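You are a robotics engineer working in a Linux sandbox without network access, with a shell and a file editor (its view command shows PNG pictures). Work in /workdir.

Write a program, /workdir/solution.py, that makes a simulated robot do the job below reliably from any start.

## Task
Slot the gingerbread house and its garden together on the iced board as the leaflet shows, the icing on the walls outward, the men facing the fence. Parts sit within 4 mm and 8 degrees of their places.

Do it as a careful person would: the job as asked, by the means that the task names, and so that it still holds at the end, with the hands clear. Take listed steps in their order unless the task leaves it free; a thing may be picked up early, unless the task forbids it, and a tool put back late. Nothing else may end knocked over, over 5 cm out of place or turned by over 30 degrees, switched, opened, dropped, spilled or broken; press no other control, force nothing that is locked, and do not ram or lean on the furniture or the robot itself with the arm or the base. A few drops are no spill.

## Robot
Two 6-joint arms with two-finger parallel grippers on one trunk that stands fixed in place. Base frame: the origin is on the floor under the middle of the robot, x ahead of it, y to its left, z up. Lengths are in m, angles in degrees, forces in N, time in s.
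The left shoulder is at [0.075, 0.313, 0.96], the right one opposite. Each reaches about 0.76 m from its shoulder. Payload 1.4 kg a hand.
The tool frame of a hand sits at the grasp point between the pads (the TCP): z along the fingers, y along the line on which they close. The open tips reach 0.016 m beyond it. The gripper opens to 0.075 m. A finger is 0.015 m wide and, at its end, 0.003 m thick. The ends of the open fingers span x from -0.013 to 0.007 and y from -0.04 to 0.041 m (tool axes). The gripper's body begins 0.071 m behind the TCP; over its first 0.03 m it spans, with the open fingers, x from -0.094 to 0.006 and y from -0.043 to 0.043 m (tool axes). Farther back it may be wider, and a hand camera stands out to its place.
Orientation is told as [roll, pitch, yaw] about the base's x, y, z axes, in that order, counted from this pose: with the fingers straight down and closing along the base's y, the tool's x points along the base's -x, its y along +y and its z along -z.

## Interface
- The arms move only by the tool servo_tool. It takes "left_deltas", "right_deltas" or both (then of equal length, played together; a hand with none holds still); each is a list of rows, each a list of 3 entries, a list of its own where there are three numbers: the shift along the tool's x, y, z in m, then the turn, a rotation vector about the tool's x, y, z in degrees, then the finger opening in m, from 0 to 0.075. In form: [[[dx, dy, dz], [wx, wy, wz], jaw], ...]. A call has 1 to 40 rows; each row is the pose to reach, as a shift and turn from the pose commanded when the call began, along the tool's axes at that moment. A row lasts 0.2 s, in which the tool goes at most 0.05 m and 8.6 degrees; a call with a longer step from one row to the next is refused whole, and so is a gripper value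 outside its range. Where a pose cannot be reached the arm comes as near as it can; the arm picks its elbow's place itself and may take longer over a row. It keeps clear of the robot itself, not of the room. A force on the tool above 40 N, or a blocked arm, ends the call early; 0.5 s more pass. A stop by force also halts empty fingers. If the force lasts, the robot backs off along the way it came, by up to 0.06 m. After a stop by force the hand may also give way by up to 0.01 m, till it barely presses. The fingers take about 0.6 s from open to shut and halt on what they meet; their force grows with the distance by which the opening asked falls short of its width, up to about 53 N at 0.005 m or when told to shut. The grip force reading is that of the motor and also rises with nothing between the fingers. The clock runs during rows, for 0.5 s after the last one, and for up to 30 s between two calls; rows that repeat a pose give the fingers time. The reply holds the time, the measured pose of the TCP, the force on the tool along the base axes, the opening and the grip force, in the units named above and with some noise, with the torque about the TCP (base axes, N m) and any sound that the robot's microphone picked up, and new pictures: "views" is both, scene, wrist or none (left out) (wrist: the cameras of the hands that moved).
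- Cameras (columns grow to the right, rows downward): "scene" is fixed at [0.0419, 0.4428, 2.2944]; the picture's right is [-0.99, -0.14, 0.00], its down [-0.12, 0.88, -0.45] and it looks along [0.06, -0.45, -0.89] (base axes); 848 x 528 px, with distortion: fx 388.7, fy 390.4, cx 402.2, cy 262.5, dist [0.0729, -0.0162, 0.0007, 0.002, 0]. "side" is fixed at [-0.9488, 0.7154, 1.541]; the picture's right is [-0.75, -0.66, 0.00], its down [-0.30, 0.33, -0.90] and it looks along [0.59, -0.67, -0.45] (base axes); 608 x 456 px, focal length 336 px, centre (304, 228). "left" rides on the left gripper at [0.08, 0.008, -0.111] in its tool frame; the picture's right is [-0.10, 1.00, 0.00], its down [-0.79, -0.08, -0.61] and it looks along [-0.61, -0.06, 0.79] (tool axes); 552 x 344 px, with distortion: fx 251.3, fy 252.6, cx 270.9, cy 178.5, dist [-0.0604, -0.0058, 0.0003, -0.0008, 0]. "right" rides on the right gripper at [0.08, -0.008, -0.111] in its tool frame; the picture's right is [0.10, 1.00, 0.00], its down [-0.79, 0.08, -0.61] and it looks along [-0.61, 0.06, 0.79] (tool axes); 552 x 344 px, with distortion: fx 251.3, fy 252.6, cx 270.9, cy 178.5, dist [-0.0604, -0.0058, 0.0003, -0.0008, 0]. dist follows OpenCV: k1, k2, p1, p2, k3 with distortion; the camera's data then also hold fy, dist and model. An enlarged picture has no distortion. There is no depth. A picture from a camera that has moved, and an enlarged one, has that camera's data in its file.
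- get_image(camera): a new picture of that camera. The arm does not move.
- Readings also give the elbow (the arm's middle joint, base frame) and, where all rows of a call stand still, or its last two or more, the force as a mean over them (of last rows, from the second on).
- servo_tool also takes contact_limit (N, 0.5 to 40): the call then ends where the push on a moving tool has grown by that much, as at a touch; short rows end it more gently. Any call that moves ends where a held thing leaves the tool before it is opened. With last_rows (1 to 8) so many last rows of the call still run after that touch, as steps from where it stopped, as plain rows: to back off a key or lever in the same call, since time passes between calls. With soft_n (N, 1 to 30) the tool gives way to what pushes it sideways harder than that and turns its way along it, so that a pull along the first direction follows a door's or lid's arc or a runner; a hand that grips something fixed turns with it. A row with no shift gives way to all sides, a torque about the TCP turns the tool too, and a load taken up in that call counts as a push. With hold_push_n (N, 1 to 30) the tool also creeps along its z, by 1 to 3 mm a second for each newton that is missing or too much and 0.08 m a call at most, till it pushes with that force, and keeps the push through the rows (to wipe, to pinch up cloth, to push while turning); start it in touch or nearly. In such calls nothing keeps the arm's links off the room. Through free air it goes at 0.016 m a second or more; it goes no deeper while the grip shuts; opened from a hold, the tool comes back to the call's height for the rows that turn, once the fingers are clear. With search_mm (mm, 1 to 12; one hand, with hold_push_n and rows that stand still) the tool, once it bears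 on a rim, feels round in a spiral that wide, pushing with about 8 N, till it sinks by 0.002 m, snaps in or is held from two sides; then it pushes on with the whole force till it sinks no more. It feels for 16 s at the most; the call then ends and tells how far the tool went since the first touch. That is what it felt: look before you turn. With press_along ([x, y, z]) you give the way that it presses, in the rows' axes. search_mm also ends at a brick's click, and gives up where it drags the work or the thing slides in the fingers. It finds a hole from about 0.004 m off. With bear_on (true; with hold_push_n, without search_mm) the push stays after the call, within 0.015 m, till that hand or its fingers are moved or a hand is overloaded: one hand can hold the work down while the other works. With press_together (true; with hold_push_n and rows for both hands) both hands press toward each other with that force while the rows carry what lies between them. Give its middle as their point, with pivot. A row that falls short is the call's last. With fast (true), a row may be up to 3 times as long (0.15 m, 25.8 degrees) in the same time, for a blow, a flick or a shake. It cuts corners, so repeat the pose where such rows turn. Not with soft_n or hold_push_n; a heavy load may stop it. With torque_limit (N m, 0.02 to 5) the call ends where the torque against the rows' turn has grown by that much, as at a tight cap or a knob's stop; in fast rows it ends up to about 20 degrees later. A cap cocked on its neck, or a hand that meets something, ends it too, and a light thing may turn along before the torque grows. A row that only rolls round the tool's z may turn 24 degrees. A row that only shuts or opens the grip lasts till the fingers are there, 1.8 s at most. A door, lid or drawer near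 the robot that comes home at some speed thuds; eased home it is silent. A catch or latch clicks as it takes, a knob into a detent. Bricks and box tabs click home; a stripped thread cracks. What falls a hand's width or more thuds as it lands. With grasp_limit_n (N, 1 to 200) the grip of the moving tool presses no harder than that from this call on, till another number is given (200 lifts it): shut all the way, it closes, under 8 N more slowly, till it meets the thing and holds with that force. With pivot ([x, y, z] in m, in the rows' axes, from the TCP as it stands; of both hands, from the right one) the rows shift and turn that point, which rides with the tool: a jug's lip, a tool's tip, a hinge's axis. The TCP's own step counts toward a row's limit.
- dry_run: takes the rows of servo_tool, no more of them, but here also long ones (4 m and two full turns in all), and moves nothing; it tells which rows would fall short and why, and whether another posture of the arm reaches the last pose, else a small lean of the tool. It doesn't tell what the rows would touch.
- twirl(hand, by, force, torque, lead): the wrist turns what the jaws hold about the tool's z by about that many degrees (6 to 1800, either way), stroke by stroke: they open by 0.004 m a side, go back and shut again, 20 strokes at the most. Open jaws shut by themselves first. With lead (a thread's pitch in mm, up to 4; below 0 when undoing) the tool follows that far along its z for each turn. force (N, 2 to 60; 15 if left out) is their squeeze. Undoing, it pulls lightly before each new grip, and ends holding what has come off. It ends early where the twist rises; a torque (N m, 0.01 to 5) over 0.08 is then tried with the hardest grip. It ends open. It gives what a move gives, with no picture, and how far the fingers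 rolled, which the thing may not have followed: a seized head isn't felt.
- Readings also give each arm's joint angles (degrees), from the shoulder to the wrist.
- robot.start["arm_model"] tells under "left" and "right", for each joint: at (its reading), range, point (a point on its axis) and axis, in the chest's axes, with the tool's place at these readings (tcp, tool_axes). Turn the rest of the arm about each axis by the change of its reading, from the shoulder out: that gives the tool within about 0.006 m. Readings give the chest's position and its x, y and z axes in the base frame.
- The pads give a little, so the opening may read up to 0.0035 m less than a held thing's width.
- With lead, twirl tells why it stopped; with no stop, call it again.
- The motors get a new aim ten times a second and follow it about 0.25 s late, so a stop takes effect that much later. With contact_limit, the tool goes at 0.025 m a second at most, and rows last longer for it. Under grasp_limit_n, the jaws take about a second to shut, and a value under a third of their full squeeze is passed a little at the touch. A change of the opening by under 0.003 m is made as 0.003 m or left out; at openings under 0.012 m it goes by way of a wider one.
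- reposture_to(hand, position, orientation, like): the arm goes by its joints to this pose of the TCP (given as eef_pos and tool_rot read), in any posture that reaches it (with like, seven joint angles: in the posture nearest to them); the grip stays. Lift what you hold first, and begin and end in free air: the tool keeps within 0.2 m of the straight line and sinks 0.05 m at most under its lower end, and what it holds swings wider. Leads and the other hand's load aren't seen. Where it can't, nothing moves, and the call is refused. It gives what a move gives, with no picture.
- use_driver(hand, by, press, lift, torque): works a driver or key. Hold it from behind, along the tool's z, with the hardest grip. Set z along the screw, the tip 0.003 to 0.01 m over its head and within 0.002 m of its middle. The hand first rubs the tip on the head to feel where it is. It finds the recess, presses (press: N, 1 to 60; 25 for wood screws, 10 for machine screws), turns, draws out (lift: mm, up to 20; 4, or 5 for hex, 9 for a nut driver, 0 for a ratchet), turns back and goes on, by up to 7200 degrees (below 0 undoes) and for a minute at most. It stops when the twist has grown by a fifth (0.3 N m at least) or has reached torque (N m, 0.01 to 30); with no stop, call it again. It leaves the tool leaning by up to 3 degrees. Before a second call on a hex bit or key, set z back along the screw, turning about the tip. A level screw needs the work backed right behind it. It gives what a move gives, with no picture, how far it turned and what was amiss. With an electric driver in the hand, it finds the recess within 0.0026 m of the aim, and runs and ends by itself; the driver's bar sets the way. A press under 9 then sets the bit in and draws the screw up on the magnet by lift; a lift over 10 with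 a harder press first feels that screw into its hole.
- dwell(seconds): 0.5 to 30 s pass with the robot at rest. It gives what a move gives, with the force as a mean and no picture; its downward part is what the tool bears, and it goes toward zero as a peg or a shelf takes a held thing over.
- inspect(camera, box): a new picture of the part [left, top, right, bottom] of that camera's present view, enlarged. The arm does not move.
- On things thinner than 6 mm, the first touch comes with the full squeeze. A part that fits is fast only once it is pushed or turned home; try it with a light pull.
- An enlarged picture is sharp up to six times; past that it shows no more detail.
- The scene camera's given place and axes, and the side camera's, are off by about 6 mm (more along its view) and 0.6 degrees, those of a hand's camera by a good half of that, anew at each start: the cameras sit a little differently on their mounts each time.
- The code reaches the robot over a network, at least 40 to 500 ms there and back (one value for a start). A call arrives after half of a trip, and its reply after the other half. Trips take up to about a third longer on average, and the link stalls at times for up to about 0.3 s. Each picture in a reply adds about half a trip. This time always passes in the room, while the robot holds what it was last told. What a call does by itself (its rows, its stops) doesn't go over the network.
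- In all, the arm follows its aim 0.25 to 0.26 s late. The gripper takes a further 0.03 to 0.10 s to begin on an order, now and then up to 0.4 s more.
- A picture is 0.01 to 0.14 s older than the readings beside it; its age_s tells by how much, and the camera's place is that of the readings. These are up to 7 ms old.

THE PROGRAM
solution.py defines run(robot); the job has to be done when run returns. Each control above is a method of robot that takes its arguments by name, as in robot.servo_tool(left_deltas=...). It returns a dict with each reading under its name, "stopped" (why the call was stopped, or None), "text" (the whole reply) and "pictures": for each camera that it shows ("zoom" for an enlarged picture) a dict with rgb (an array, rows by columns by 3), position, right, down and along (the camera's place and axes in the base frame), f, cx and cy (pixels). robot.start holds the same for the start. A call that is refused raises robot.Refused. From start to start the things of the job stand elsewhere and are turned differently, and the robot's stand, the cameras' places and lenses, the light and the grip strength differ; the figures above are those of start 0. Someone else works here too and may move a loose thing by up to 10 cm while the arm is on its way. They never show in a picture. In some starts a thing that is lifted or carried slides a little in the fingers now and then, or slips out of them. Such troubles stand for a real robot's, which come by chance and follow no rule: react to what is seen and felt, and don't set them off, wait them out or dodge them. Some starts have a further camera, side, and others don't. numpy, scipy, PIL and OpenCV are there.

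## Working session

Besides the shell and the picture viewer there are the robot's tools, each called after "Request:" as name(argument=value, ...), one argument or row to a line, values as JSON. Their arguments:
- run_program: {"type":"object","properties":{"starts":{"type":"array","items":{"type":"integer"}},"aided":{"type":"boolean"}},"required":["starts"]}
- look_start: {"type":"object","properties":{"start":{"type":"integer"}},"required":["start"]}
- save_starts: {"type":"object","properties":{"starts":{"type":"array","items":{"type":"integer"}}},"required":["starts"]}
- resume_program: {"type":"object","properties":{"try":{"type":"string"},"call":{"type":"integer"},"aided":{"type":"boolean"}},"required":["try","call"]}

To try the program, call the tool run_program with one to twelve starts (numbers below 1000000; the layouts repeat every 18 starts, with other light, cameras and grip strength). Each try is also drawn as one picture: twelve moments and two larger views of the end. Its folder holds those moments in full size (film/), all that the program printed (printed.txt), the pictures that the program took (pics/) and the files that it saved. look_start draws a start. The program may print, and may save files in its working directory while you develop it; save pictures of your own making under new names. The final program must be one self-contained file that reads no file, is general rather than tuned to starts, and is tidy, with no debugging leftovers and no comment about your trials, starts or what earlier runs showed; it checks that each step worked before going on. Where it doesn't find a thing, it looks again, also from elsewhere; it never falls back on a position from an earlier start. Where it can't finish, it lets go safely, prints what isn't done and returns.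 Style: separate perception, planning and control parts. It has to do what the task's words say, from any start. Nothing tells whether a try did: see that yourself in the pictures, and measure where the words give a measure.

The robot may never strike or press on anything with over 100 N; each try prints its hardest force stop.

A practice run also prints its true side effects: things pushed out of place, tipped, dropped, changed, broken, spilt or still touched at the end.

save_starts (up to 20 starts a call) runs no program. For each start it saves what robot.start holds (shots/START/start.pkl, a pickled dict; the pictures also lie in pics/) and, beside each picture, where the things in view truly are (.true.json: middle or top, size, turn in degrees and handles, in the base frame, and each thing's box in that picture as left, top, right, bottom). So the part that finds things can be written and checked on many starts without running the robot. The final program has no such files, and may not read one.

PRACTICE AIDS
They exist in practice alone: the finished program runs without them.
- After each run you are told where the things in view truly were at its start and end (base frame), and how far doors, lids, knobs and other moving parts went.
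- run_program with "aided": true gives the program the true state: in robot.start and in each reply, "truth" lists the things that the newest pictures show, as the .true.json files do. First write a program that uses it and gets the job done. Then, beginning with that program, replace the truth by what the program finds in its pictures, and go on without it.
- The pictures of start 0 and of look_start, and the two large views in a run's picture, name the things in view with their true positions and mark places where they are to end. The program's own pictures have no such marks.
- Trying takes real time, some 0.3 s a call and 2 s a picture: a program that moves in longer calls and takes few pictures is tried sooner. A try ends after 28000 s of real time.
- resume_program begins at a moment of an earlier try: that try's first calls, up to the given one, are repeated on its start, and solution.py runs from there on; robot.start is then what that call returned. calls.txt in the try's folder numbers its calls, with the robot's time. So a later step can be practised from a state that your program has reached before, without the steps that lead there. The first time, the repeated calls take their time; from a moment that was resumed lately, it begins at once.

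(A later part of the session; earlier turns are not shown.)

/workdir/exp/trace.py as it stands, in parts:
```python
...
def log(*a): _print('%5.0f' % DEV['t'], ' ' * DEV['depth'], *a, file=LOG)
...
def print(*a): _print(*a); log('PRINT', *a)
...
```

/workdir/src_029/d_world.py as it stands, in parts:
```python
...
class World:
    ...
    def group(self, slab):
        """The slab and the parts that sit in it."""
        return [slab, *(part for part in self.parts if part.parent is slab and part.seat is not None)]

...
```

```bash
cd /workdir; grep -v -E '^ *[0-9]+ +(push|line|choose_view|set_jaw) ' runs/029_start0/log.txt | cut -c1-190 | sed -n '1,400p' | awk 'NR>20' | head -210
```

```text
   68   track right right rack True 0.93 0.577 -0.301 -90.7 res [0.8 0.4 0.2 0.1 -0.3 0.0] 
   68    refit_loose right ridge stick True 0.76,0.82,0.75,0.69,0.34,0.96,0.95,0.96 mid [ 352.1 -200.8  770.6] yaw 170 up [  0.   0. 100.] #10 (0.6s)
   68   find_loose right ridge stick True  0.352 -0.201 169.7 z0.771 #11 (2.6s)
   75   track right right rack True 0.92 0.576 -0.302 -90.9 res [1.3 -0.8 -0.1 -0.1 -0.1 -0.0] 
   75   refit_loose right ridge stick True 0.96 mid [ 349.8 -201.   768.1] yaw 170 up [ -0.  -0. 100.] #12 
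   75  find ridge stick done (4.1s)
   75  > slide right rack
   75    from 0.576 -0.302 -90.9 to [ 500. -330.]
   75   > carry ridge stick right rack
   75    > grasp ridge stick
   75     > grasp ridge stick
   75       grip right std score 11.3 lean 0 open 36
   81      track right right rack True 0.80,0.80,0.80 0.575 -0.303 -91.1 res [0.6 -1.6 -0.9 0.0 -0.2 0.1] 
   81      refit_loose right ridge stick True 0.99 mid [ 351.7 -201.4  764.1] yaw 169 up [  0.  -0. 100.] #13 
   92      shut  11.1 
  100      track left board True 0.25,0.97 0.444 0.056 -83.8 res [2.7 -2.4 0.3 0.0 0.3 -0.0] 
  100      track right board True 0.99 0.446 0.059 -83.6 res [2.0 -0.9 2.1 0.8 -0.2 -0.1] 
  100     align right left ridge stick board True 0.89 hold [-1.0 -0.1 -0.5 0.1 0.4 -0.1]  #14 #15 
  108      track right right rack True 0.91 0.576 -0.302 -90.9 res [0.7 -0.8 1.0 0.5 -0.4 0.1] 
  108     align right ridge stick right rack True 0.66 hold [-1.0 -0.1 -0.5 0.0 0.4 -0.1]  #16  
  108    > work_home 
  114    work_home  True 
  114     set_straight  [0.1 0.4 -0.0 0.0 0.1 -0.1] 
  118   carry ridge stick right rack done (2.5s)
  118   choose_handle right rack right [  -5. -115.   24.] lean 0 n 7 
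  123   track right right rack True 0.85 0.576 -0.302 -90.9 res [0.8 -0.6 -0.8 -0.2 0.0 0.2] 
  134   shut  5.9 
  149   track right right rack True 0.90 0.508 -0.331 -92.2 res [-0.1 -0.1 -1.4 -0.2 0.2 -0.0] 
  149  slide right rack 0.508 -0.331 -92.2 (3.0s)
  149  > slide left rack
  149    from 0.537 0.401 -87.1 to [500.  400.8]
  149   choose_handle left rack left [   5. -115.   24.] lean 0 n 4 
  157   track left left rack True 0.26,0.83 0.536 0.401 -87.1 res [-0.4 1.9 0.1 -0.0 -0.2 0.0] 
  168   shut  6.3 
  178   track left left rack True 0.40,0.92 0.505 0.405 -85.6 res [0.0 -0.0 0.9 0.1 -0.2 0.0] 
  178  slide left rack 0.505 0.405 -85.6 (1.1s)
  178  > slide board
  178    from 0.445 0.058 -83.7 to [368.   20.4]
  178   choose_handle board left [-40.   40.    7.7] lean -7 n 9 
  183   track left board True 0.98 0.444 0.059 -83.6 res [-0.7 0.5 -0.3 0.2 0.3 0.1] 
  196   shut  64.0 
  217   track left board True 0.99 0.364 0.015 -73.1 res [0.1 -0.0 0.9 -0.2 0.2 0.0] 
  217  slide board 0.364 0.015 -73.1 
  217  > grasp door gable
  217   > grasp door gable
  217     grip left std score 14.9 lean 0 open 31
  221    track left left rack True 0.35,0.92 0.515 0.405 -85.6 res [0.0 0.1 -0.3 0.2 -0.1 0.0] 
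  221    refit_seated left door gable True 0.88 [0.1 0.4 0.0 0.1 0.1 0.1]  
  235    shut  5.6 
  240  DROPPED door gable
  240  > find door gable
  244   track left left rack True 0.21,0.60,0.59 0.513 0.404 -86.1 res [-1.6 3.0 1.7 -0.1 -0.1 -0.0] 
  244   examine left door gable 0.05 [0.0 0.0 0.0 0.0 0.0 0.0] sits #17 
  249   track left left rack True 0.32,0.70,0.70 0.520 0.408 -85.5 res [0.1 0.0 0.9 0.5 -0.3 -0.1] (0.6s)
  249   examine left door gable 0.07 [0.0 0.0 0.0 0.0 0.0 0.0] sits #18 
  253   track left left rack True 0.68,0.67,0.67 0.518 0.407 -85.5 res [0.4 2.3 1.6 0.2 -0.1 -0.2] 
  253     _turned_round door gable False 
  253    refit_loose left door gable True 0.97,0.99,0.19,0.39,0.40,0.91,0.34 mid [524.1 420.3 761.1] yaw -83 up [  0.  100.    0.1] #19 (0.7s)
  253   find_loose left door gable True  0.586 0.427 -83.4 z0.761 #20 (4.8s)
  262   track left left rack True 0.82 0.517 0.407 -85.5 res [0.2 2.2 0.0 0.2 -0.0 -0.3] 
  262    _turned_round door gable False 
  262   refit_loose left door gable True 0.91 mid [522.5 420.5 761.4] yaw -83 up [ -0.1 100.    0.1] #21 
  262  find door gable done (9.9s)
  262  > carry door gable board
  262   > grasp door gable
  262    > grasp door gable
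  262      grip left edge1 score 12.8 lean 5 open 16
  268     track left left rack True 0.71,0.70,0.71 0.517 0.407 -85.5 res [1.5 -0.1 -1.2 0.1 0.1 -0.1] 
  268      _turned_round door gable False 
  268     refit_loose left door gable True 0.94 mid [522.8 421.1 760.7] yaw -83 up [  0.3 100.   -0. ] #22 
  282     shut  10.7 
  282   > hand_over left
  294     track right board True 0.98 0.368 0.016 -73.1 res [1.8 -2.1 1.2 0.3 -0.1 -0.0] 
  294     track left board True 0.97 0.367 0.016 -73.1 res [-0.6 0.3 1.1 -0.2 -0.5 -0.1] 
  294    align left right door gable board True 0.70 hold [0.0 -0.1 0.6 0.9 -0.4 0.2]  #23 #24 
  294    choose_meeting left right right std score -5.6 lean 20 open 31 
  308    refit_held right door gable 0.78 res [3.9 0.0 1.5 0.6 -0.0 -0.6] #25 
  320    shut  5.9 
  324   hand_over left done (2.6s)
  335     track left board True 0.97 0.367 0.016 -73.1 res [0.2 -0.7 0.9 -0.1 -0.1 0.0] 
  335     track right board True 0.98 0.368 0.017 -73.0 res [2.9 -0.4 -0.8 0.5 -0.3 -0.4] 
  335    align right left door gable board True 0.76 hold [-2.3 -0.6 -2.2 0.2 -0.0 -0.0]  #26 #27 
  345     track right board True 0.98 0.369 0.018 -72.9 res [-1.0 -0.6 2.6 0.1 -0.6 0.2] 
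  345    align right door gable board True 0.52 hold [-2.3 -0.6 -2.2 -0.7 -0.0 -0.1]  #28  
  345   > work_home 
  353    enter  True corner [-1.2  2.6  7.5] aim [0. 0.] 
  356   work_home  True 
  356    set_straight  [1.2 0.2 0.4 0.3 0.2 -0.1] 
  360  carry door gable board done (5.0s)
  360  > verify door gable
  371   track left board True 0.86 0.369 0.018 -72.9 res [0.7 0.0 1.6 0.0 -0.4 0.2] 
  371   examine left door gable 0.83 [-0.5 9.7 -0.3 -9.7 -0.0 -0.1] OFF #29 
  375   track left board True 0.92 0.368 0.019 -72.8 res [1.4 0.9 1.9 -0.0 -0.1 0.2] 
  375   examine left door gable 0.83 [-0.3 10.1 -0.1 -8.2 -0.2 -0.7] OFF #30 
  375   > grasp door gable
  375    > grasp door gable
  375      grip left std score 14.6 lean 5 open 31
  380     track left board True 0.17,0.94 0.376 0.017 -72.6 res [-0.1 0.4 0.3 0.3 0.1 -0.0] 
  380     refit_seated left door gable True 0.58 [-0.2 1.1 0.5 -8.7 -0.2 -0.4]  
  391     shut  5.6 
  396    set_straight  [1.4 -4.6 -0.1 1.1 0.3 -0.0] 
  405   track left board True 0.94 0.367 0.018 -72.8 res [0.5 -0.1 0.8 -0.0 -0.7 -0.2] 
  405   examine left door gable 0.79 [0.1 1.2 1.1 0.1 -0.0 0.4] sits #31 
  405  > grasp window gable
  405   > grasp window gable
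  405     grip right std score 7.9 lean 15 open 31
  417    track right right rack True 0.95 0.508 -0.328 -91.9 res [0.8 0.9 1.1 0.6 -0.4 -0.1] 
  417    refit_seated right window gable True 0.86 [-0.0 -0.0 -0.0 -0.3 -0.0 0.1]  
  428    shut  5.9 
  434  DROPPED window gable
  434  > find window gable
  437   track right right rack True 0.82 0.508 -0.328 -91.9 res [0.8 0.2 -0.4 0.3 -0.3 0.1] 
  437   examine right window gable 0.27 [0.0 0.0 0.0 0.0 0.0 0.0] sits #32 
  441   track right right rack True 0.82 0.508 -0.328 -92.0 res [0.4 -0.7 -1.2 0.3 -0.5 -0.4] 
  441   examine right window gable 0.36 [0.0 0.0 0.0 0.0 0.0 0.0] sits #33 
  445   track right right rack True 0.88 0.508 -0.328 -92.1 res [0.2 0.7 -1.0 0.4 -0.3 -0.1] 
  445     _turned_round window gable False 
  445    refit_loose right window gable True 0.47,0.09,0.15,0.27,0.10,0.81,0.74,0.67,0.65,0.75,0.73,0.76,0.63 mid [ 495.2 -328.   817.4] yaw 87 up [  1.7 -18.6  98.2] #34 (0.8s)
  445   find_loose right window gable True  0.507 -0.327 87.4 z0.756 #35 (8.9s)
  459   track right right rack True 0.91 0.508 -0.328 -92.0 res [0.1 -0.7 -1.6 0.5 -0.4 -0.0] 
  459    _turned_round window gable True 
  459   refit_loose right window gable True 0.83 mid [ 498.4 -324.8  813. ] yaw -92 up [-11.1  17.9  97.8] #36 
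  459  find window gable done (12.4s)
  459  > carry window gable board
  459   > grasp window gable
  459    > grasp window gable
  459      grip right std score 9.2 lean 35 open 31
  463     track right right rack True 0.93 0.508 -0.328 -92.1 res [0.0 0.7 0.6 0.4 -0.2 0.1] 
  463      _turned_round window gable False 
  463     refit_loose right window gable True 0.84 mid [ 497.7 -324.4  813.7] yaw -92 up [-11.8  18.4  97.6] #37 
  475     shut  5.9 
  486     track left board True 0.91 0.367 0.018 -72.8 res [1.1 -1.0 0.2 -0.2 -0.4 0.1] 
  486     track right board True 0.87 0.369 0.019 -72.8 res [2.7 0.3 -0.6 0.3 0.2 -0.3] 
  486    align right left window gable board True 0.78 hold [0.4 0.5 -0.1 0.0 -0.2 -0.1]  #38 #39 
  498     track right board True 0.92 0.369 0.020 -72.7 res [-1.6 -1.1 1.4 0.2 -0.4 0.1] 
  498    align right window gable board True -1.00 hold [0.4 0.5 -0.1 0.0 -0.2 -0.1]  #40  
  498   > work_home 
  506    enter  True corner [-1.5  2.   0.2] aim [0. 0.] 
  506   work_home  True 
  508    set_straight  [-0.3 0.5 -0.2 -0.1 -0.1 -0.1] 
  513  carry window gable board done (2.4s)
  513  > verify window gable
  517   track right board True 0.86 0.370 0.020 -72.7 res [1.3 -0.9 1.6 0.3 -0.3 -0.1] 
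  517   examine right window gable 0.84 [-0.7 -1.6 -1.0 0.8 -0.5 0.4] sits #41 
  517  > grasp left wall
  517   > grasp left wall
  517     grip left std score 6.9 lean 15 open 31
  528    track left left rack True 0.35,0.90 0.504 0.410 -85.4 res [0.1 0.1 -0.1 0.3 -0.2 -0.1] 
  528    refit_seated left left wall True 0.63 [-0.0 0.1 0.0 0.4 -0.0 0.2]  
  538    shut  6.3 
  543  DROPPED left wall
  543  > find left wall
  547   track left left rack True 0.89 0.504 0.410 -85.2 res [0.2 -0.2 1.4 0.1 -0.4 0.1] 
  547   examine left left wall 0.92 [-0.6 -3.5 0.1 6.6 0.1 -0.0] OFF #42 
  551   track left left rack True 0.94 0.504 0.410 -85.2 res [1.3 0.3 1.0 0.0 -0.3 -0.1] 
  551   examine left left wall 0.97 [-0.3 -4.1 0.4 6.6 -0.1 -0.3] OFF #43 
  551  find left wall done (1.8s)
  551  > carry left wall board
  551   > grasp left wall
  551    > grasp left wall
  551      grip left std score 6.8 lean 15 open 31
  556     track left left rack True 0.93 0.504 0.410 -85.3 res [0.4 0.3 -0.2 0.1 -0.1 -0.1] 
  556     refit_seated left left wall True 0.87 [-0.1 0.2 0.7 6.8 -0.2 -0.0]  
  566     shut  5.6 
  579     track right board True 0.92 0.369 0.020 -72.7 res [0.4 -0.4 0.5 0.3 0.1 -0.2] 
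  579     track left board True 0.90 0.369 0.020 -72.6 res [0.5 -0.3 1.0 -0.3 -0.1 0.2] 
  579    align left right left wall board True 0.79 hold [-0.1 0.4 0.9 -0.1 -0.2 0.3] [-0.1 0.5 -0.2 0.0 0.0 -0.6] [-0.2 -0.4 -0.3 0.5 -0.2 -0.5] #44 #45 
  579   > work_home 
  594    enter  False corner [ 2.5 -0.5 33. ] aim [0. 0.] 
  601   work_home  True 
  601    set_straight  [-0.1 0.5 -0.0 -0.4 0.3 0.0] 
  605  carry left wall board done (1.9s)
  605  track right board True 0.89 0.369 0.020 -72.6 res [-1.2 -0.5 -0.2 0.6 0.1 -0.5] 
  605  > verify left wall right
  605   examine right left wall 0.94 [-2.0 -1.1 -2.0 2.4 0.1 0.5] OFF #46 
  616   track left board True 0.91 0.369 0.020 -72.6 res [-1.2 2.0 0.2 -0.3 0.0 -0.1] 
  616   examine left left wall 0.96 [-1.9 1.4 -1.7 -0.1 0.0 0.4] sits #47 
  616  > verify door gable
  622   track left board True 0.95 0.369 0.020 -72.6 res [1.3 -0.1 -0.4 0.0 0.2 -0.1] 
  622   examine left door gable 0.72 [0.9 0.6 -0.5 -1.4 -0.4 -0.1] sits #48 
  622  > verify window gable
  634   track right board True 0.94 0.369 0.020 -72.6 res [2.6 -0.1 1.0 0.5 0.4 -0.2] 
  634   examine right window gable 0.88 [-0.3 -2.3 0.2 2.3 -0.2 1.3] OFF #49 
  638   track right board True 0.94 0.369 0.020 -72.6 res [1.2 1.5 -1.0 0.5 0.3 -0.2] 
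  638   examine right window gable 0.85 [0.2 -3.0 -0.3 2.8 0.4 0.6] OFF #50 
  638   > grasp window gable
  638    > grasp window gable
  638      grip right std score 11.2 lean 35 open 31
  645     track right board True 0.92 0.369 0.020 -72.6 res [-0.4 -0.4 0.5 0.2 -0.3 0.3] 
  645     refit_seated right window gable True 0.55 [-0.2 0.2 0.2 2.1 -0.3 1.3]  
  657     shut  5.6 
  659    set_straight  [-0.5 -0.6 -0.3 0.3 0.1 0.0] 
  667   track right board True 0.90 0.369 0.020 -72.6 res [0.5 0.7 -0.3 0.3 -0.3 0.1] 
  667   examine right window gable 0.67 [-0.6 -0.4 -0.2 0.1 -0.3 1.2] sits #51 
  667  > grasp right wall
  667   > grasp right wall
  667     grip right std score 6.1 lean 15 open 31
  671    track right right rack True 0.91 0.509 -0.327 -91.7 res [0.4 0.2 -1.2 -0.0 0.4 0.2] 
  671    refit_seated right right wall True 0.78 [-0.2 0.0 -0.1 -0.3 -0.0 -0.1]  
  681    shut  5.2 
  687  DROPPED right wall
  687  > find right wall
  690   track right right rack False 0.56,0.57,0.56 0.509 -0.327 -91.7 res [0.4 0.2 -1.2 -0.0 0.4 0.2]#52 
  694   track right right rack True 0.66,0.66,0.66 0.509 -0.327 -91.8 res [-0.0 -0.8 -1.7 -0.2 -0.1 -0.2] 
  694   examine right right wall 0.05 [0.0 0.0 0.0 0.0 0.0 0.0] sits #53 
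  699   track right right rack True 0.80,0.80 0.509 -0.327 -91.8 res [0.6 -0.3 -1.1 -0.2 0.0 -0.2] 
  699     _turned_round right wall False 
  699    refit_loose right right wall True 0.96,0.96,0.80,0.81,0.82,0.98 mid [ 435.9 -308.1  760.8] yaw -91 up [ -0.1 100.   -0.2] #54 
  699   find_loose right right wall True  0.472 -0.309 -91.1 z0.761 #55 (4.1s)
  707   track right right rack True 0.84 0.509 -0.327 -91.8 res [1.2 -0.3 -0.8 -0.3 0.0 0.2] 
```

```bash
cd /workdir; awk '$1>=707' runs/029_start0/log.txt | grep -v -E '^ *[0-9]+ +(choose_view|track) ' | cut -c1-170 | head -130
```

```text
  707    _turned_round right wall False 
  707   refit_loose right right wall True 0.98 mid [ 434.2 -309.2  760.9] yaw -91 up [ -0.4 100.   -0.1] #56 
  707  find right wall done (8.0s)
  707  > carry right wall board
  707   > grasp right wall
  707    > grasp right wall
  707      grip right edge3 score 11.3 lean 0 open 16
  713      _turned_round right wall False 
  713     refit_loose right right wall True 0.98 mid [ 434.4 -308.9  760.5] yaw -91 up [ -0.2 100.   -0.1] #57 
  725      set_jaw  10.7 
  726     shut  10.7 
  726   > hand_over right
  736    align right left right wall board True 0.73 hold [-0.6 -1.4 -0.3 -15.5 -1.7 -0.7] [0.6 0.5 -0.2 -0.8 0.4 0.1] [-0.3 0.4 0.0 2.6 -0.2 -0.1] #58 #59 (0.8s)
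  736    choose_meeting right left left foot score -3.9 lean 10 open 31 (0.6s)
  752    refit_held left right wall 0.64 res [1.3 -0.9 -0.5 -0.2 -0.0 -0.2] #60 
  764     set_jaw  5.6 
  765    shut  5.2 
  767    set_jaw  16.6 
  769   hand_over right done (2.2s)
  769   > hand_over left
  783    align left right right wall board True 0.82 hold [1.2 0.7 -2.1 -0.9 0.2 0.0] [-0.1 0.0 -0.0 -0.6 0.5 0.3] [-0.1 -0.1 0.0 2.8 -0.1 -0.1] #61 #62 (1.0s)
  783    choose_meeting left right right std score -4.3 lean 25 open 31 
  802    refit_held right right wall 0.66 res [-1.1 -2.8 -1.6 0.4 -0.1 0.2] #63 
  813     set_jaw  4.8 
  814    shut  4.8 
  816    set_jaw  30.7 
  818   hand_over left done (2.2s)
  836    align right left right wall board True 0.76 hold [-7.2 -0.9 -3.9 0.1 -1.2 -0.3] [0.2 0.2 -0.1 -0.3 0.3 0.0] [-0.6 -0.2 -0.2 3.3 -0.1 0.3] #64 #65 (1.0s)
  836   > work_home 
  839    line  [-0.2 -0.3 86.1 0.1 0.3 0.1] 
  840    push  [1.4 -1.7 75.4 -0.3 0.2 -0.1] 
  842    push  [0.8 0.1 67.4 0.4 0.2 0.3] 
  843    push  [1.8 -1.9 56.9 -0.2 0.2 0.1] 
  844    push  [1.7 0.4 50.5 0.4 0.1 0.2] 
  848     push  [-0.5 1.2 33.6 0.0 0.7 0.2] 
  848    enter  False corner [-2.2  1.8 33.6] aim [0. 0.] 
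  850    push  [1.1 -0.6 23.4 0.0 0.4 0.0] 
  851    push  [1.1 -0.6 13.8 0.1 0.2 0.0] 
  852    push  [0.8 -0.7 3.1 0.0 0.3 0.0] 
  854    push  [0.5 -0.3 -1.2 0.1 0.2 0.1] 
  854   work_home  True 
  854    set_straight  [-0.7 -0.4 0.3 -0.1 0.2 -0.1] 
  856    set_jaw  15.5 
  858  carry right wall board done (9.8s)
  858  > verify right wall left
  858   examine left right wall 0.85 [2.2 2.5 1.0 -5.0 -0.1 0.2] OFF #66 
  867   examine right right wall 0.91 [1.0 2.5 -1.4 -2.0 -0.3 -0.5] OFF #67 
  871   examine right right wall 0.71 [0.8 -3.4 -1.0 6.7 -0.1 -0.5] OFF #68 
  871   > grasp right wall
  871    > grasp right wall
  871      grip right std score 8.6 lean 25 open 31
  877     refit_seated right right wall False 0.03 [1.2 1.2 -1.4 -2.0 -0.3 -0.5] #69 
  883     examine right right wall 0.99 [0.8 1.2 -0.6 -0.7 -0.1 -0.9] sits #70 
  901      set_jaw  4.8 
  902     shut  4.8 
  902    set_straight  [-0.6 0.9 0.3 1.2 -0.1 0.5] 
  904    set_jaw  30.7 
  910   examine right right wall 0.74 [-0.9 -0.3 0.6 0.8 -0.4 -1.7] sits #71 
  910  > verify door gable
  922   examine left door gable 0.78 [0.3 1.3 0.3 -0.0 0.0 -0.1] sits #72 
  922  > verify window gable left
  922   examine left window gable 0.85 [-0.8 0.8 0.3 -0.7 -0.1 0.6] sits #73 
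  922  > slide left rack
  922    from 0.504 0.411 -85.0 to [541.7 411.5]
  922   choose_handle left rack left [ 30. -30.   7.] lean 0 n 4 
  939    set_jaw  51.8 
  941   shut  51.4 
  948   set_jaw  56.6 
  950  slide left rack 0.538 0.412 -85.6 (0.8s)
  950  > slide right rack
  950    from 0.510 -0.326 -91.6 to [ 575.7 -326.3]
  950   choose_handle right rack right [  -5. -115.   24.] lean 0 n 6 
  971    set_jaw  5.6 
  972   shut  5.6 
  992   set_jaw  26.6 
  994  slide right rack 0.582 -0.323 -89.2 
  998  PRINT t 998 calls 410 real 1376 cpu 99 fitted: 1111000000000000
```

```bash
cd /workdir; cat > /tmp/w.py <<'E'
import glob,re,sys
for f in sorted(glob.glob('runs/02[89]*/log.txt')):
    part=None; last=None; out={}
    for l in open(f):
        m=re.search(r'> (?:grasp|pick) (.*?)\s*$',l)
        if m: part=m.group(1)
        if '> slide' in l: part='slab'
        m=re.search(r'set_jaw +([\d.]+)',l)
        if m: last=m.group(1)
        m=re.search(r' shut +([\d.]+)',l)
        if m: out.setdefault(part,[]).append('%s>%s'%(last,m.group(1)))
    print(f[5:-8], '; '.join('%s %s'%(k[:1]+k.split()[-1][:4] if k else k,' '.join(v)) for k,v in out.items() if k and not re.search('roof|stick|post',k)))
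E
python /tmp/w.py; grep -h -i -E "broken|dent" runs/029*/printed.txt | head
```

```text
028_start11 
028_start13 
028_start16 
028_start2 
028_start5 
028_start7 
029_start0 sslab 6.3>6.3 64.4>64.0 51.8>51.4 5.6>5.6; dgabl 7.0>5.6 10.7>10.7 5.9>5.9 5.9>5.6; wgabl 5.9>5.9 5.9>5.9 5.9>5.6; lwall 6.3>6.3 5.6>5.6; rwall 6.7>5.2 10.7>10.7 5.6>5.2 4.8>4.8 4.8>4.8
029_start1 sslab 5.9>5.9 64.4>64.0; ddoor 6.3>5.9 24.4>24.1 5.9>5.6; stree 7.0>5.9 5.9>5.9; ttree 6.3>6.3; lman 5.9>5.9 49.2>48.5 5.9>5.9
029_start12 sslab 64.2>64.2; rman 5.7>5.3; lfenc 6.8>4.6 4.2>4.2; rfenc 5.3>4.9
029_start3 dgabl 6.0>6.0 6.0>5.8; lwall 6.0>5.8 6.0>5.8; rwall 6.0>5.8 62.9>62.2 6.0>5.8
029_start4 ddoor 6.4>6.4; stree 6.7>5.5 5.5>5.5; ttree 6.1>5.8; lman 6.7>5.5
029_start9 sslab 64.1>64.1; rman 6.2>5.9; lfenc 5.6>5.3; rfenc 6.7>5.6 44.8>44.5 44.8>44.2 44.5>44.2 44.5>44.2 5.9>5.6
```

```bash
cd /workdir; grep -n -B6 -A2 -E "shut +4.6" runs/029_start12/log.txt | cut -c1-170; head -5 runs/029_start12/calls.txt | cut -c1-300; sed -n '/^class Eyes/,$p' src/d_world.py
```

```text
101-  192  > grasp left fence
102-  192   > grasp left fence
103-  192     grip left std score 14.4 lean 0 open 31
104-  202    track left left rack True 0.87 0.465 0.318 -91.4 res [-0.3 -1.0 -0.9 -0.1 -0.5 0.1] 
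105-  202    refit_seated left left fence True 0.89 [0.1 -0.5 -0.0 -1.1 0.1 0.0]  
106-  212     set_jaw  6.8 
107:  214    shut  4.6 
108-  219  set_jaw  29.6 
109-  219  DROPPED left fence
1 4.9 s reposture_to
2 6.5 s servo_tool
3 7.5 s reposture_to
4 10.6 s servo_tool
5 10.7 s get_image
class Eyes:
    """Takes pictures with the hands' cameras and brings the world up to date with them."""

    def __init__(self, robot, world):
        self.robot, self.world = robot, world
        self.balance = {arm: np.ones(3) for arm in world.arms.values()}
        self.latest = {}

    def picture(self, arm):
        reply = self.robot.get_image(camera=arm.name)
        self.latest[arm] = self._develop(arm, reply["pictures"][arm.name])
        return self.latest[arm]

    def enlarged(self, arm, points):
        """An enlarged picture of the part of the view that holds the points."""
        whole = self.latest[arm]
        size, pixels = np.array([whole.width, whole.height]), whole.project(points)
        pixels = np.clip(pixels, 0, size)
        half = size * np.clip(((np.ptp(pixels, axis=0) + 30) / size).max(), 0.22, 0.6) / 2
        centre = np.clip((pixels.min(0) + pixels.max(0)) / 2, half, size - half)
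        reply = self.robot.inspect(camera=arm.name, box=[int(v) for v in (*(centre - half), *(centre + half))])
        return self._develop(arm, reply["pictures"]["zoom"])

    def _develop(self, arm, data):
        picture = Picture(data, arm.camera, self.balance[arm])
        picture.block(arm.tool, arm.opening)
        return picture

    def calibrate(self, arm):
        """Find how the camera sits on the hand from the open fingers in the first picture."""
        picture = self.latest[arm] = Picture(self.robot.start["pictures"][arm.name], arm.camera)
        fingers = [Body("finger", FINGERS[side], pose(y=side * arm.opening / 2), arm.tool) for side in (-1, 1)]
        free = {arm.camera: spread((2.2, 2.2, 5), 0.2)}
        picture.block(arm.tool, None)
        start = Search(picture, arm.tool, fingers, fingers).refine(free, (3, 1.5))
        Fit([picture], fingers, free, fingers, start, reaches=(5, 3, 2, 2)).adopt()
        picture.block(arm.tool, arm.opening)

    def balance_on_board(self, arm):
        """Take the board's icing in the latest picture for white."""
        picture, grid = self.latest[arm], box_points((-0.1, -0.07, 0), (0.1, 0.07, 0), 0.01)
        pixels = picture.project(apply(self.world.board.world, grid))
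        white = np.median(picture.sample(picture.rgb, pixels[picture.shows(pixels)][None])[0], axis=0)
        self.balance[arm] = self.balance[arm] * white.mean() / white

    def _fit_slab(self, arm, slab, doubt, sizes):
        """Fit the hand's pose to a slab and to what sits in it, after a rough search at these sizes."""
        picture, bodies = self.latest[arm], self.world.group(slab)
        scene, free = list({*self.world.scene(), *bodies}), {arm.tool: doubt}
        start = Search(picture, slab, bodies, scene, 240).refine(free, sizes) if sizes else ()
        start = Fit([picture], bodies, free, scene, start, reaches=(8, 5)).poses
        free |= {part: part.kind.play / (1 if part.fitted else 2) for part in bodies[1:]}
        fit = Fit([picture], bodies, free, scene, start, reaches=(4, 3, 2, 2))
        fit.score = (fit.quality() + fit.quality(slab)) / 2
        return fit

    def _accept(self, arm, slab, fit):
        fit.adopt(arm.tool)
        self.world.estimator.update(arm, slab, fit.covariance[:6, :6])
        for body in self.world.group(slab):
            body.found = True

    def track(self, arm, slab):
        """Find a slab in the latest picture, near where it was. Returns whether it is there."""
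        doubt, fits = self.world.estimator.doubt(arm, slab), []
        for factor, sizes in ((2, ()), (2, (6, 3)), (4, (12, 6, 3))):
            fits.append(self._fit_slab(arm, slab, factor * doubt, sizes))
            if fits[-1].score > SURE:
                break
        fit = best_of(fits)
        if fit.score > LIKELY:
            self._accept(arm, slab, fit)
        return fit.score > LIKELY

    def find(self, arm, slab, reach, turn):
        """Search the latest picture for a slab, so far from where it is thought to be and turned by so much."""
        before, bodies, fits = slab.local, self.world.group(slab), {}
        turns = np.arange(-turn, turn + 1e-6, 12 * DEG)
        for _, slab.local in Search(self.latest[arm], slab, bodies, bodies).scan(reach, turns, 15 * MM, 4):
            fits[self._fit_slab(arm, slab, spread(20, 4), (12, 6, 3))] = slab.local
        fit = best_of(fits)
        if fit is None or fit.score < LIKELY + 0.05:
            slab.local = before
            return False
        slab.local = fits[fit]
        self.world.estimator.loosen(slab, 0.1, 0.5)
        self._accept(arm, slab, fit)
        return True

    def locate(self, arm, slab):
        """Take a picture and find a slab in it, also if it has been moved."""
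        self.picture(arm)
        return self.track(arm, slab) or self.find(arm, slab, 0.135, 36 * DEG)

    def _fit_lying(self, pictures, part, about, sizes):
        """Fit a part that lies about near a pose: at rest on the floor there, or aslant. Returns (score, pose)."""
        picture, frame, middle = pictures[0], Body("frame"), apply(about, part.shape.middle)
        stand_in = Body(part.name, part.shape, None, frame)
        scene = [stand_in, *(body for body in self.world.scene() if body is not part)]
        rest = max(part.kind.resting, key=lambda T: T[2, :3] @ about[2, :3])
        height, yaw = apply(rest, part.shape.middle)[2], yaw_of(about @ inverse(rest))
        level = pose(*self.world.over_floor(picture.eye, middle, height) - height * UP, yaw)
        found = []
        for frame.local, start, free, bonus, search in (
                (level, level @ rest, spread((10, 10, 1), (0.3, 0.3, 10)), 0.07, True),
                (pose(*middle, yaw), about, spread(9, (8, 8, 10)), 0, True),
                (pose(*middle, yaw), about, spread(6, 6), 0, False)):
            stand_in.local = inverse(frame.local) @ start
            rough = Search(picture, frame, [stand_in], scene).refine({frame: free}, sizes) if search else ()
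            fit = Fit(pictures, [stand_in], {frame: free}, scene, rough)
            T = fit.poses[frame] @ stand_in.local
            points = apply(T, part.shape.sparse)
            shown = max((each.shows(each.project(points)) & ~each.hides(points, scene[1:])).mean() for each in pictures)
            found.append(((fit.score + bonus) * rising(shown, 0.1, 0.4), T))
            if found[0][0] > 0.97:
                break
        return highest(found)

    def find_loose(self, arm, part, centre, reach):
        """Search the latest picture for a part that lies about. Returns whether it is there."""
        picture, frame, found = self.latest[arm].without(self.world.others(part)), Body("frame"), []
        for stance in part.kind.stances:
            stand_in, rough = Body(part.name, part.shape, stance, frame), []
            for bearing in range(0, 360, 60):
                frame.local = pose(*centre[:2], self.world.floor(centre), bearing * DEG)
                search = Search(picture, frame, [stand_in], [stand_in])
                rough += search.scan(reach, np.arange(-25, 26, 10) * DEG, 7 * MM, 2)
            found += [self._fit_lying([picture], part, T @ stance, (6, 3)) for _, T in ranked(rough)[:5]]
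            if found and highest(found)[0] > SURE:
                break
        distinct = []
        for score, T in ranked(found):
            if score > DOUBTFUL and not any(near(T, each, 10, 15) for each in distinct):
                distinct.append(T)
        return self.refit_loose(arm, part, distinct[:3])

    def refit_loose(self, arm, part, poses, earlier=()):
        """Find a part that lies about near one of some poses, from the latest picture, an enlarged one and earlier
        ones. Returns whether it is there."""
        found = [(0,)]
        for T in poses:
            picture = self.enlarged(arm, apply(T, part.shape.sparse))
            found.append((*self._fit_lying([picture, self.latest[arm], *earlier], part, T, (9, 6, 3)), picture))
            if found[-1][0] > 0.96:
                break
        if highest(found)[0] < LIKELY:
            return False
        _, T, picture = highest(found)
        part.parent, part.local, part.found, part.seat = None, T, True, None
        part.hang_on(self.world.support(part.middle))
        if part.kind.one_sided and self._turned_round(picture, part):
            part.local = part.local @ pose(yaw=np.pi)
        return True

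    def _turned_round(self, picture, part):
        """Whether a picture shows icing on what is taken for the back of a part, or none on its front."""
        facing = unit(apply(inverse(part.world), picture.eye) - part.shape.middle)[1]
        points = box_points(*part.shape.box * [1, 0, 1], MM)
        points = points[part.shape.distance(points) < -0.003] + [0, np.sign(facing) * THICK * MM / 2, 0]
        points = apply(part.world, points)
        pixels = picture.project(points)
        shown = picture.shows(pixels) & ~picture.hides(points, self.world.others(part))
        if abs(facing) < 0.4 or shown.mean() < 0.75:
            return False
        iced = (picture.sample(picture.share(GINGER), pixels[None, shown]) < 0.5).mean() > ICING_SHARE
        return iced == (facing > 0)

    def refit_held(self, arm, part):
        """Look at a part that the other hand holds, and correct by that where this hand is."""
        picture, scene, free = self.picture(arm), self.world.scene(), {arm.tool: spread(4, 1)}
        start = Search(picture, part, [part], scene).refine(free, (5, 3))
        fit = best_of(Fit([picture], [part], free, scene, each) for each in ((), start))
        if fit.score > LIKELY:
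            arm.correct(fit.poses[arm.tool])

    def _fit_seated(self, pictures, part, free, stances):
        """The best fit of a part in its seat: from where it was, or else from one of some poses near the seat."""
        scene = self.world.scene()
        fits = [Fit(pictures, [part], {part: free}, scene, expected={part: part.seat}, reaches=(5, 3, 2, 2))]
        fits[0].score += 0.03
        for T in stances if fits[0].score < 0.9 else ():
            fits.append(Fit(pictures, [part], {part: free}, scene, {part: part.seat @ T}, {part: part.seat @ T},
                            (5, 3, 2, 2)))
        return best_of(fits)

    def refit_seated(self, arm, part):
        """Refine the pose of a part in its seat from the latest picture. Returns whether it is there."""
        fit = Fit([self.latest[arm]], [part], {part: part.kind.play}, self.world.scene())
        if fit.score > DOUBTFUL:
            fit.adopt()
        return fit.score > DOUBTFUL

    def examine(self, arm, part):
        """Look closely at a part in its seat, where it may also lean or stand too high. Returns how well it is seen."""
        kind, pictures = part.kind, [self.latest[arm], self.enlarged(arm, apply(part.world, part.shape.sparse))]
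        free = np.hypot(kind.play, spread((1, 1, 2), 1.5) * (kind.play > 0))
        fit = self._fit_seated(pictures, part, free, [np.eye(4), *kind.leanings(), *kind.hangings()])
        if fit.score > DOUBTFUL:
            fit.adopt()
        return fit.score

    def confirm(self, arm, part):
        """Whether the latest picture leaves no doubt that a part sits well."""
        before = part.local
        if self.examine(arm, part) > LIKELY + 0.1 and part.sits():
            return True
        part.local = before
        return False

    def align(self, arm, watcher, part, slab):
        """Find a slab and how the held part sits in the fingers, from its own hand and from the other one.
        Returns whether the slab is there."""
        viewers = [each for each in (watcher, arm) if each is not None]
        located = {each: inverse(slab.world) @ each.tool.world for each in viewers if self.locate(each, slab)}
        if not located:
            return False
        for each, T in located.items():
            each.correct(slab.world @ T)
        pictures, scene = [self.latest[each] for each in viewers], self.world.scene()
        slip = spread((0.3, 0.7, 0.3), (0.8, 0.3, 0.8))
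        if watcher is not None:
            pictures.insert(0, self.enlarged(watcher, apply(part.world, part.shape.sparse)))
            slip = arm.pinch.slip
        fits = [Fit(pictures, [part], {arm.hold: slip}, scene)]
        fits[0].score += 0.05
        for factor, sizes in ((1, (5, 3)), (2.5, (9, 5, 3))) if watcher is not None else ():
            if best_of(fits).score < SURE:
                start = Search(pictures[0], arm.hold, [part], scene).refine({arm.hold: factor * slip}, sizes)
                fits.append(Fit(pictures, [part], {arm.hold: slip}, scene, start))
        seen, group = best_of(fits), self.world.group(slab)
        trusted = seen.score > DOUBTFUL
        for support in (each for each in part.rests_on if each in group):
            fit = self._fit_seated(pictures, support, support.kind.play, [np.eye(4), *support.kind.leanings(1)])
            if fit.score > DOUBTFUL:
                fit.adopt()
        free = {each.tool: self.world.estimator.doubt(each, slab) for each in viewers}
        free |= {arm.hold: slip * trusted} | {each: each.kind.play for each in group[1:]}
        fit = Fit(pictures, [part, *group] if trusted else group, free, scene, seen.poses if trusted else (),
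                  reaches=(3, 2))
        fit.adopt(arm.hold, *(each for each in part.rests_on if each in group and fit.quality(each) > DOUBTFUL))
        for each in viewers:
            each.correct(fit.poses[each.tool])
        return True
```

```bash
cd /workdir; cat runs/029_start3/log.txt | grep -v -E '^ *[0-9]+ +(choose_view|push|line) ' | cut -c1-170 | sed -n '8,62p;95,150p'
```

```text
   29  > find left roof
   36   track left left rack True 0.90 0.513 0.326 -90.7 res [-2.0 0.1 -1.2 0.4 -0.1 -0.1] 
   36    refit_loose left left roof True 0.86,0.68,0.84,0.24,0.31,0.99 mid [320.5 284.5 764.4] yaw -169 up [  0.2  -0.8 100. ] #5 
   36   find_loose left left roof True  0.320 0.285 -168.9 z0.753 #6 (4.2s)
   44   track left left rack True 0.93 0.508 0.324 -90.3 res [0.0 1.6 -0.1 0.3 -0.5 0.1] 
   44   refit_loose left left roof True 0.97 mid [315. 281. 769.] yaw -168 up [  0.1   0.1 100. ] #7 
   44  find left roof done (5.8s)
   44  > find right roof
   49   track right right rack False 0.46,0.45,0.36 0.435 -0.365 -90.1 res [-11.6 8.2 -2.8 2.0 2.6 1.6]#8 
   49    refit_loose right right roof True 0.69,0.35,0.59,0.49,0.45,0.40,0.53,0.54,0.44,0.53,0.44,0.57,0.69,0.44,0.33,0.48,0.43,0.46,0.46,0.35,0.43,0.46,0.41,0.57,0.46,0.
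   49   find_loose right right roof True  0.318 -0.368 -90.2 z0.757 #10 (20.5s)
   75   track right right rack False 0.43,0.36,0.48 0.435 -0.365 -90.1 res [-11.6 8.2 -2.8 2.0 2.6 1.6]#11 
   75   refit_loose right right roof True 0.94 mid [ 312.4 -365.2  782.7] yaw -90 up [ 8.1 -2.  99.7] #12 
   75  find right roof done (22.9s)
   75  > find ridge stick
   80   track right right rack True 0.16,0.49,0.59 0.436 -0.367 -89.8 res [-1.2 6.5 -5.0 1.9 1.3 0.2] 
   80    refit_loose right ridge stick True 0.88,0.70,0.90,0.70,0.20,0.95,0.95,0.77 mid [ 239.5 -117.7  742.7] yaw -66 up [  0.   0. 100.] #13 
   80   find_loose right ridge stick True  0.239 -0.118 -65.7 z0.743 #14 (2.4s)
   88   track right board True 0.71,0.72,0.98 0.433 -0.006 -92.2 res [-0.8 0.1 4.0 -0.9 -0.7 -0.1] 
   88   refit_loose right ridge stick True 0.87 mid [ 253.8 -121.   745.8] yaw -65 up [ -0.  -0. 100.] #15 
   88  find ridge stick done (4.4s)
   88  > slide board
   88    from 0.433 -0.006 -92.2 to [368.  -24.2]
   88   > carry ridge stick right rack
   88    > grasp ridge stick
   88     > grasp ridge stick
   88       grip right std score 7.5 lean 15 open 36
   92      track right board True 0.97 0.434 -0.006 -92.1 res [-0.5 -0.6 1.2 -0.7 -0.0 -0.3] 
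   92      refit_loose right ridge stick True 0.99 mid [ 255.5 -122.9  746.1] yaw -65 up [ -0.   0. 100.] #16 
  104       set_jaw  11.5 
  105      shut  11.3 
  115      track left board True 0.97 0.433 -0.008 -92.2 res [1.2 0.5 0.4 0.1 0.0 0.2] 
  115      track right board True 0.98 0.435 -0.004 -91.9 res [0.8 -0.9 2.5 -0.2 -0.4 -0.3] 
  115     align right left ridge stick board True 0.85 hold [0.7 0.1 0.9 -0.1 -0.1 0.0]  #17 #18 
  123      track right right rack True 0.28,0.71,0.52 0.451 -0.367 -89.1 res [2.3 -0.4 2.8 -0.2 -0.4 -0.4] 
  123     align right ridge stick right rack True 0.84 hold [0.7 0.1 0.9 -0.1 -0.0 0.1]  #19  
  123    > work_home 
  129    work_home  True 
  130     set_straight  [1.2 0.1 0.3 0.0 0.4 -0.0] 
  132     set_jaw  21.4 
  132      TEXT ['heard: thud']
  134   carry ridge stick right rack done (2.4s)
  134   choose_handle board right [40.  40.   8.1] lean -15 n 9 
  139   track right board True 0.98 0.434 -0.003 -91.8 res [0.7 -0.9 0.3 0.2 0.0 -0.3] 
  147    set_jaw  64.3 
  148   shut  63.8 
  172   set_jaw  69.1 
  175   track right board True 0.98 0.361 -0.025 -73.0 res [0.2 0.0 0.8 0.3 0.2 -0.1] 
  175  slide board 0.361 -0.025 -73.0 (2.9s)
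  175  > grasp door gable
  175   > grasp door gable
  175     grip left std score 14.2 lean 5 open 31
  184    track left left rack True 0.95 0.506 0.333 -89.2 res [0.9 -1.9 -0.3 -0.0 -0.3 0.0] 
  184    refit_seated left door gable True 0.87 [0.1 -0.0 -0.0 0.1 0.0 0.0]  
  192     set_jaw  6.0 
  276   work_home  True 
  278    set_straight  [0.4 -0.7 -0.0 0.2 0.1 0.0] 
  280    set_jaw  30.7 
  282  carry door gable board done (2.0s)
  282  > verify door gable
  286   track left board True 0.94 0.362 -0.030 -72.7 res [1.6 0.8 0.4 0.1 0.4 0.1] 
  286   examine left door gable 0.79 [0.1 0.0 0.3 -0.3 -0.1 -0.2] sits #29 
  286  > grasp window gable
  286   > grasp window gable
  286     grip right std score 12.9 lean 5 open 31
  296    track right right rack False 0.52,0.52,0.51 0.451 -0.367 -88.9 res [1.1 -0.4 1.6 -0.2 -0.2 -0.2]#30 
  296    find right right rack False 0.44,0.23,0.40,0.20 0.451 -0.367 -88.9 [ 1.1  0.8 -0.5 -0.4  2.1  4.2] #31 (1.0s)
  300    track right right rack False 0.53,0.54,0.43 0.451 -0.367 -88.9 res [1.1 -0.4 1.6 -0.2 -0.2 -0.2]#32 
  300    find right right rack True 0.47,0.47,0.65,0.56 0.451 -0.345 -87.1 [ 1.   0.9 -0.8 -0.1  2.   4.2] #33 (1.0s)
  304    refit_seated right window gable True 0.41 [0.0 -0.0 -0.0 -0.2 0.0 -0.1]  
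  312     set_jaw  0.0 
  312  PRINT drop: the fingers shut to 0 mm instead of 7
  315   set_jaw  16.1 
  316  > grasp window gable
  316   > grasp window gable
  316     grip right std score 13.7 lean 0 open 31
  318    track right right rack True 0.61,0.61,0.59 0.451 -0.340 -87.4 res [8.4 2.8 -17.0 0.9 -3.2 -0.1] 
  318    refit_seated right window gable True 0.57 [0.0 0.1 -0.0 -0.3 -0.0 -0.1]  
  326     set_jaw  0.0 
  326  PRINT drop: the fingers shut to 0 mm instead of 7
  329   set_jaw  16.1 
  330  > carry window gable board
  330   > grasp window gable
  330    > grasp window gable
  330      grip right std score 13.7 lean 0 open 31
  332     track right right rack True 0.58,0.58,0.59 0.449 -0.354 -87.8 res [9.3 3.8 -18.7 1.2 -3.4 0.1] 
  332     refit_seated right window gable True 0.66 [0.0 0.1 -0.0 -0.4 0.0 -0.1]  
  340      set_jaw  0.0 
  340  PRINT window gable: the fingers shut to 0 mm instead of 7
  343   set_jaw  16.1 
  345  > carry window gable board
  345   > grasp window gable
  345    > grasp window gable
  345      grip right std score 13.7 lean 0 open 31
  346     track right right rack True 0.62,0.62,0.60 0.449 -0.351 -87.8 res [6.9 3.2 -17.3 1.3 -3.2 0.0] 
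  346     refit_seated right window gable True 0.60 [0.0 0.1 -0.0 -0.4 0.0 -0.1]  
  354      set_jaw  0.0 
  354  PRINT window gable: the fingers shut to 0 mm instead of 7
  357   set_jaw  16.1 
  359  > carry window gable board
  359   > grasp window gable
  359    > grasp window gable
  359      grip right std score 13.7 lean 0 open 31
  360     track right right rack True 0.61,0.59,0.58 0.447 -0.351 -87.4 res [7.1 3.3 -16.5 1.3 -3.1 -0.2] 
  360     refit_seated right window gable True 0.66 [0.0 0.2 -0.0 -0.4 0.0 -0.0]  
  370      set_jaw  0.0 
  370  PRINT window gable: the fingers shut to 0 mm instead of 7
  372   set_jaw  16.1 
  374  > carry window gable board
  374   > grasp window gable
  374    > grasp window gable
```

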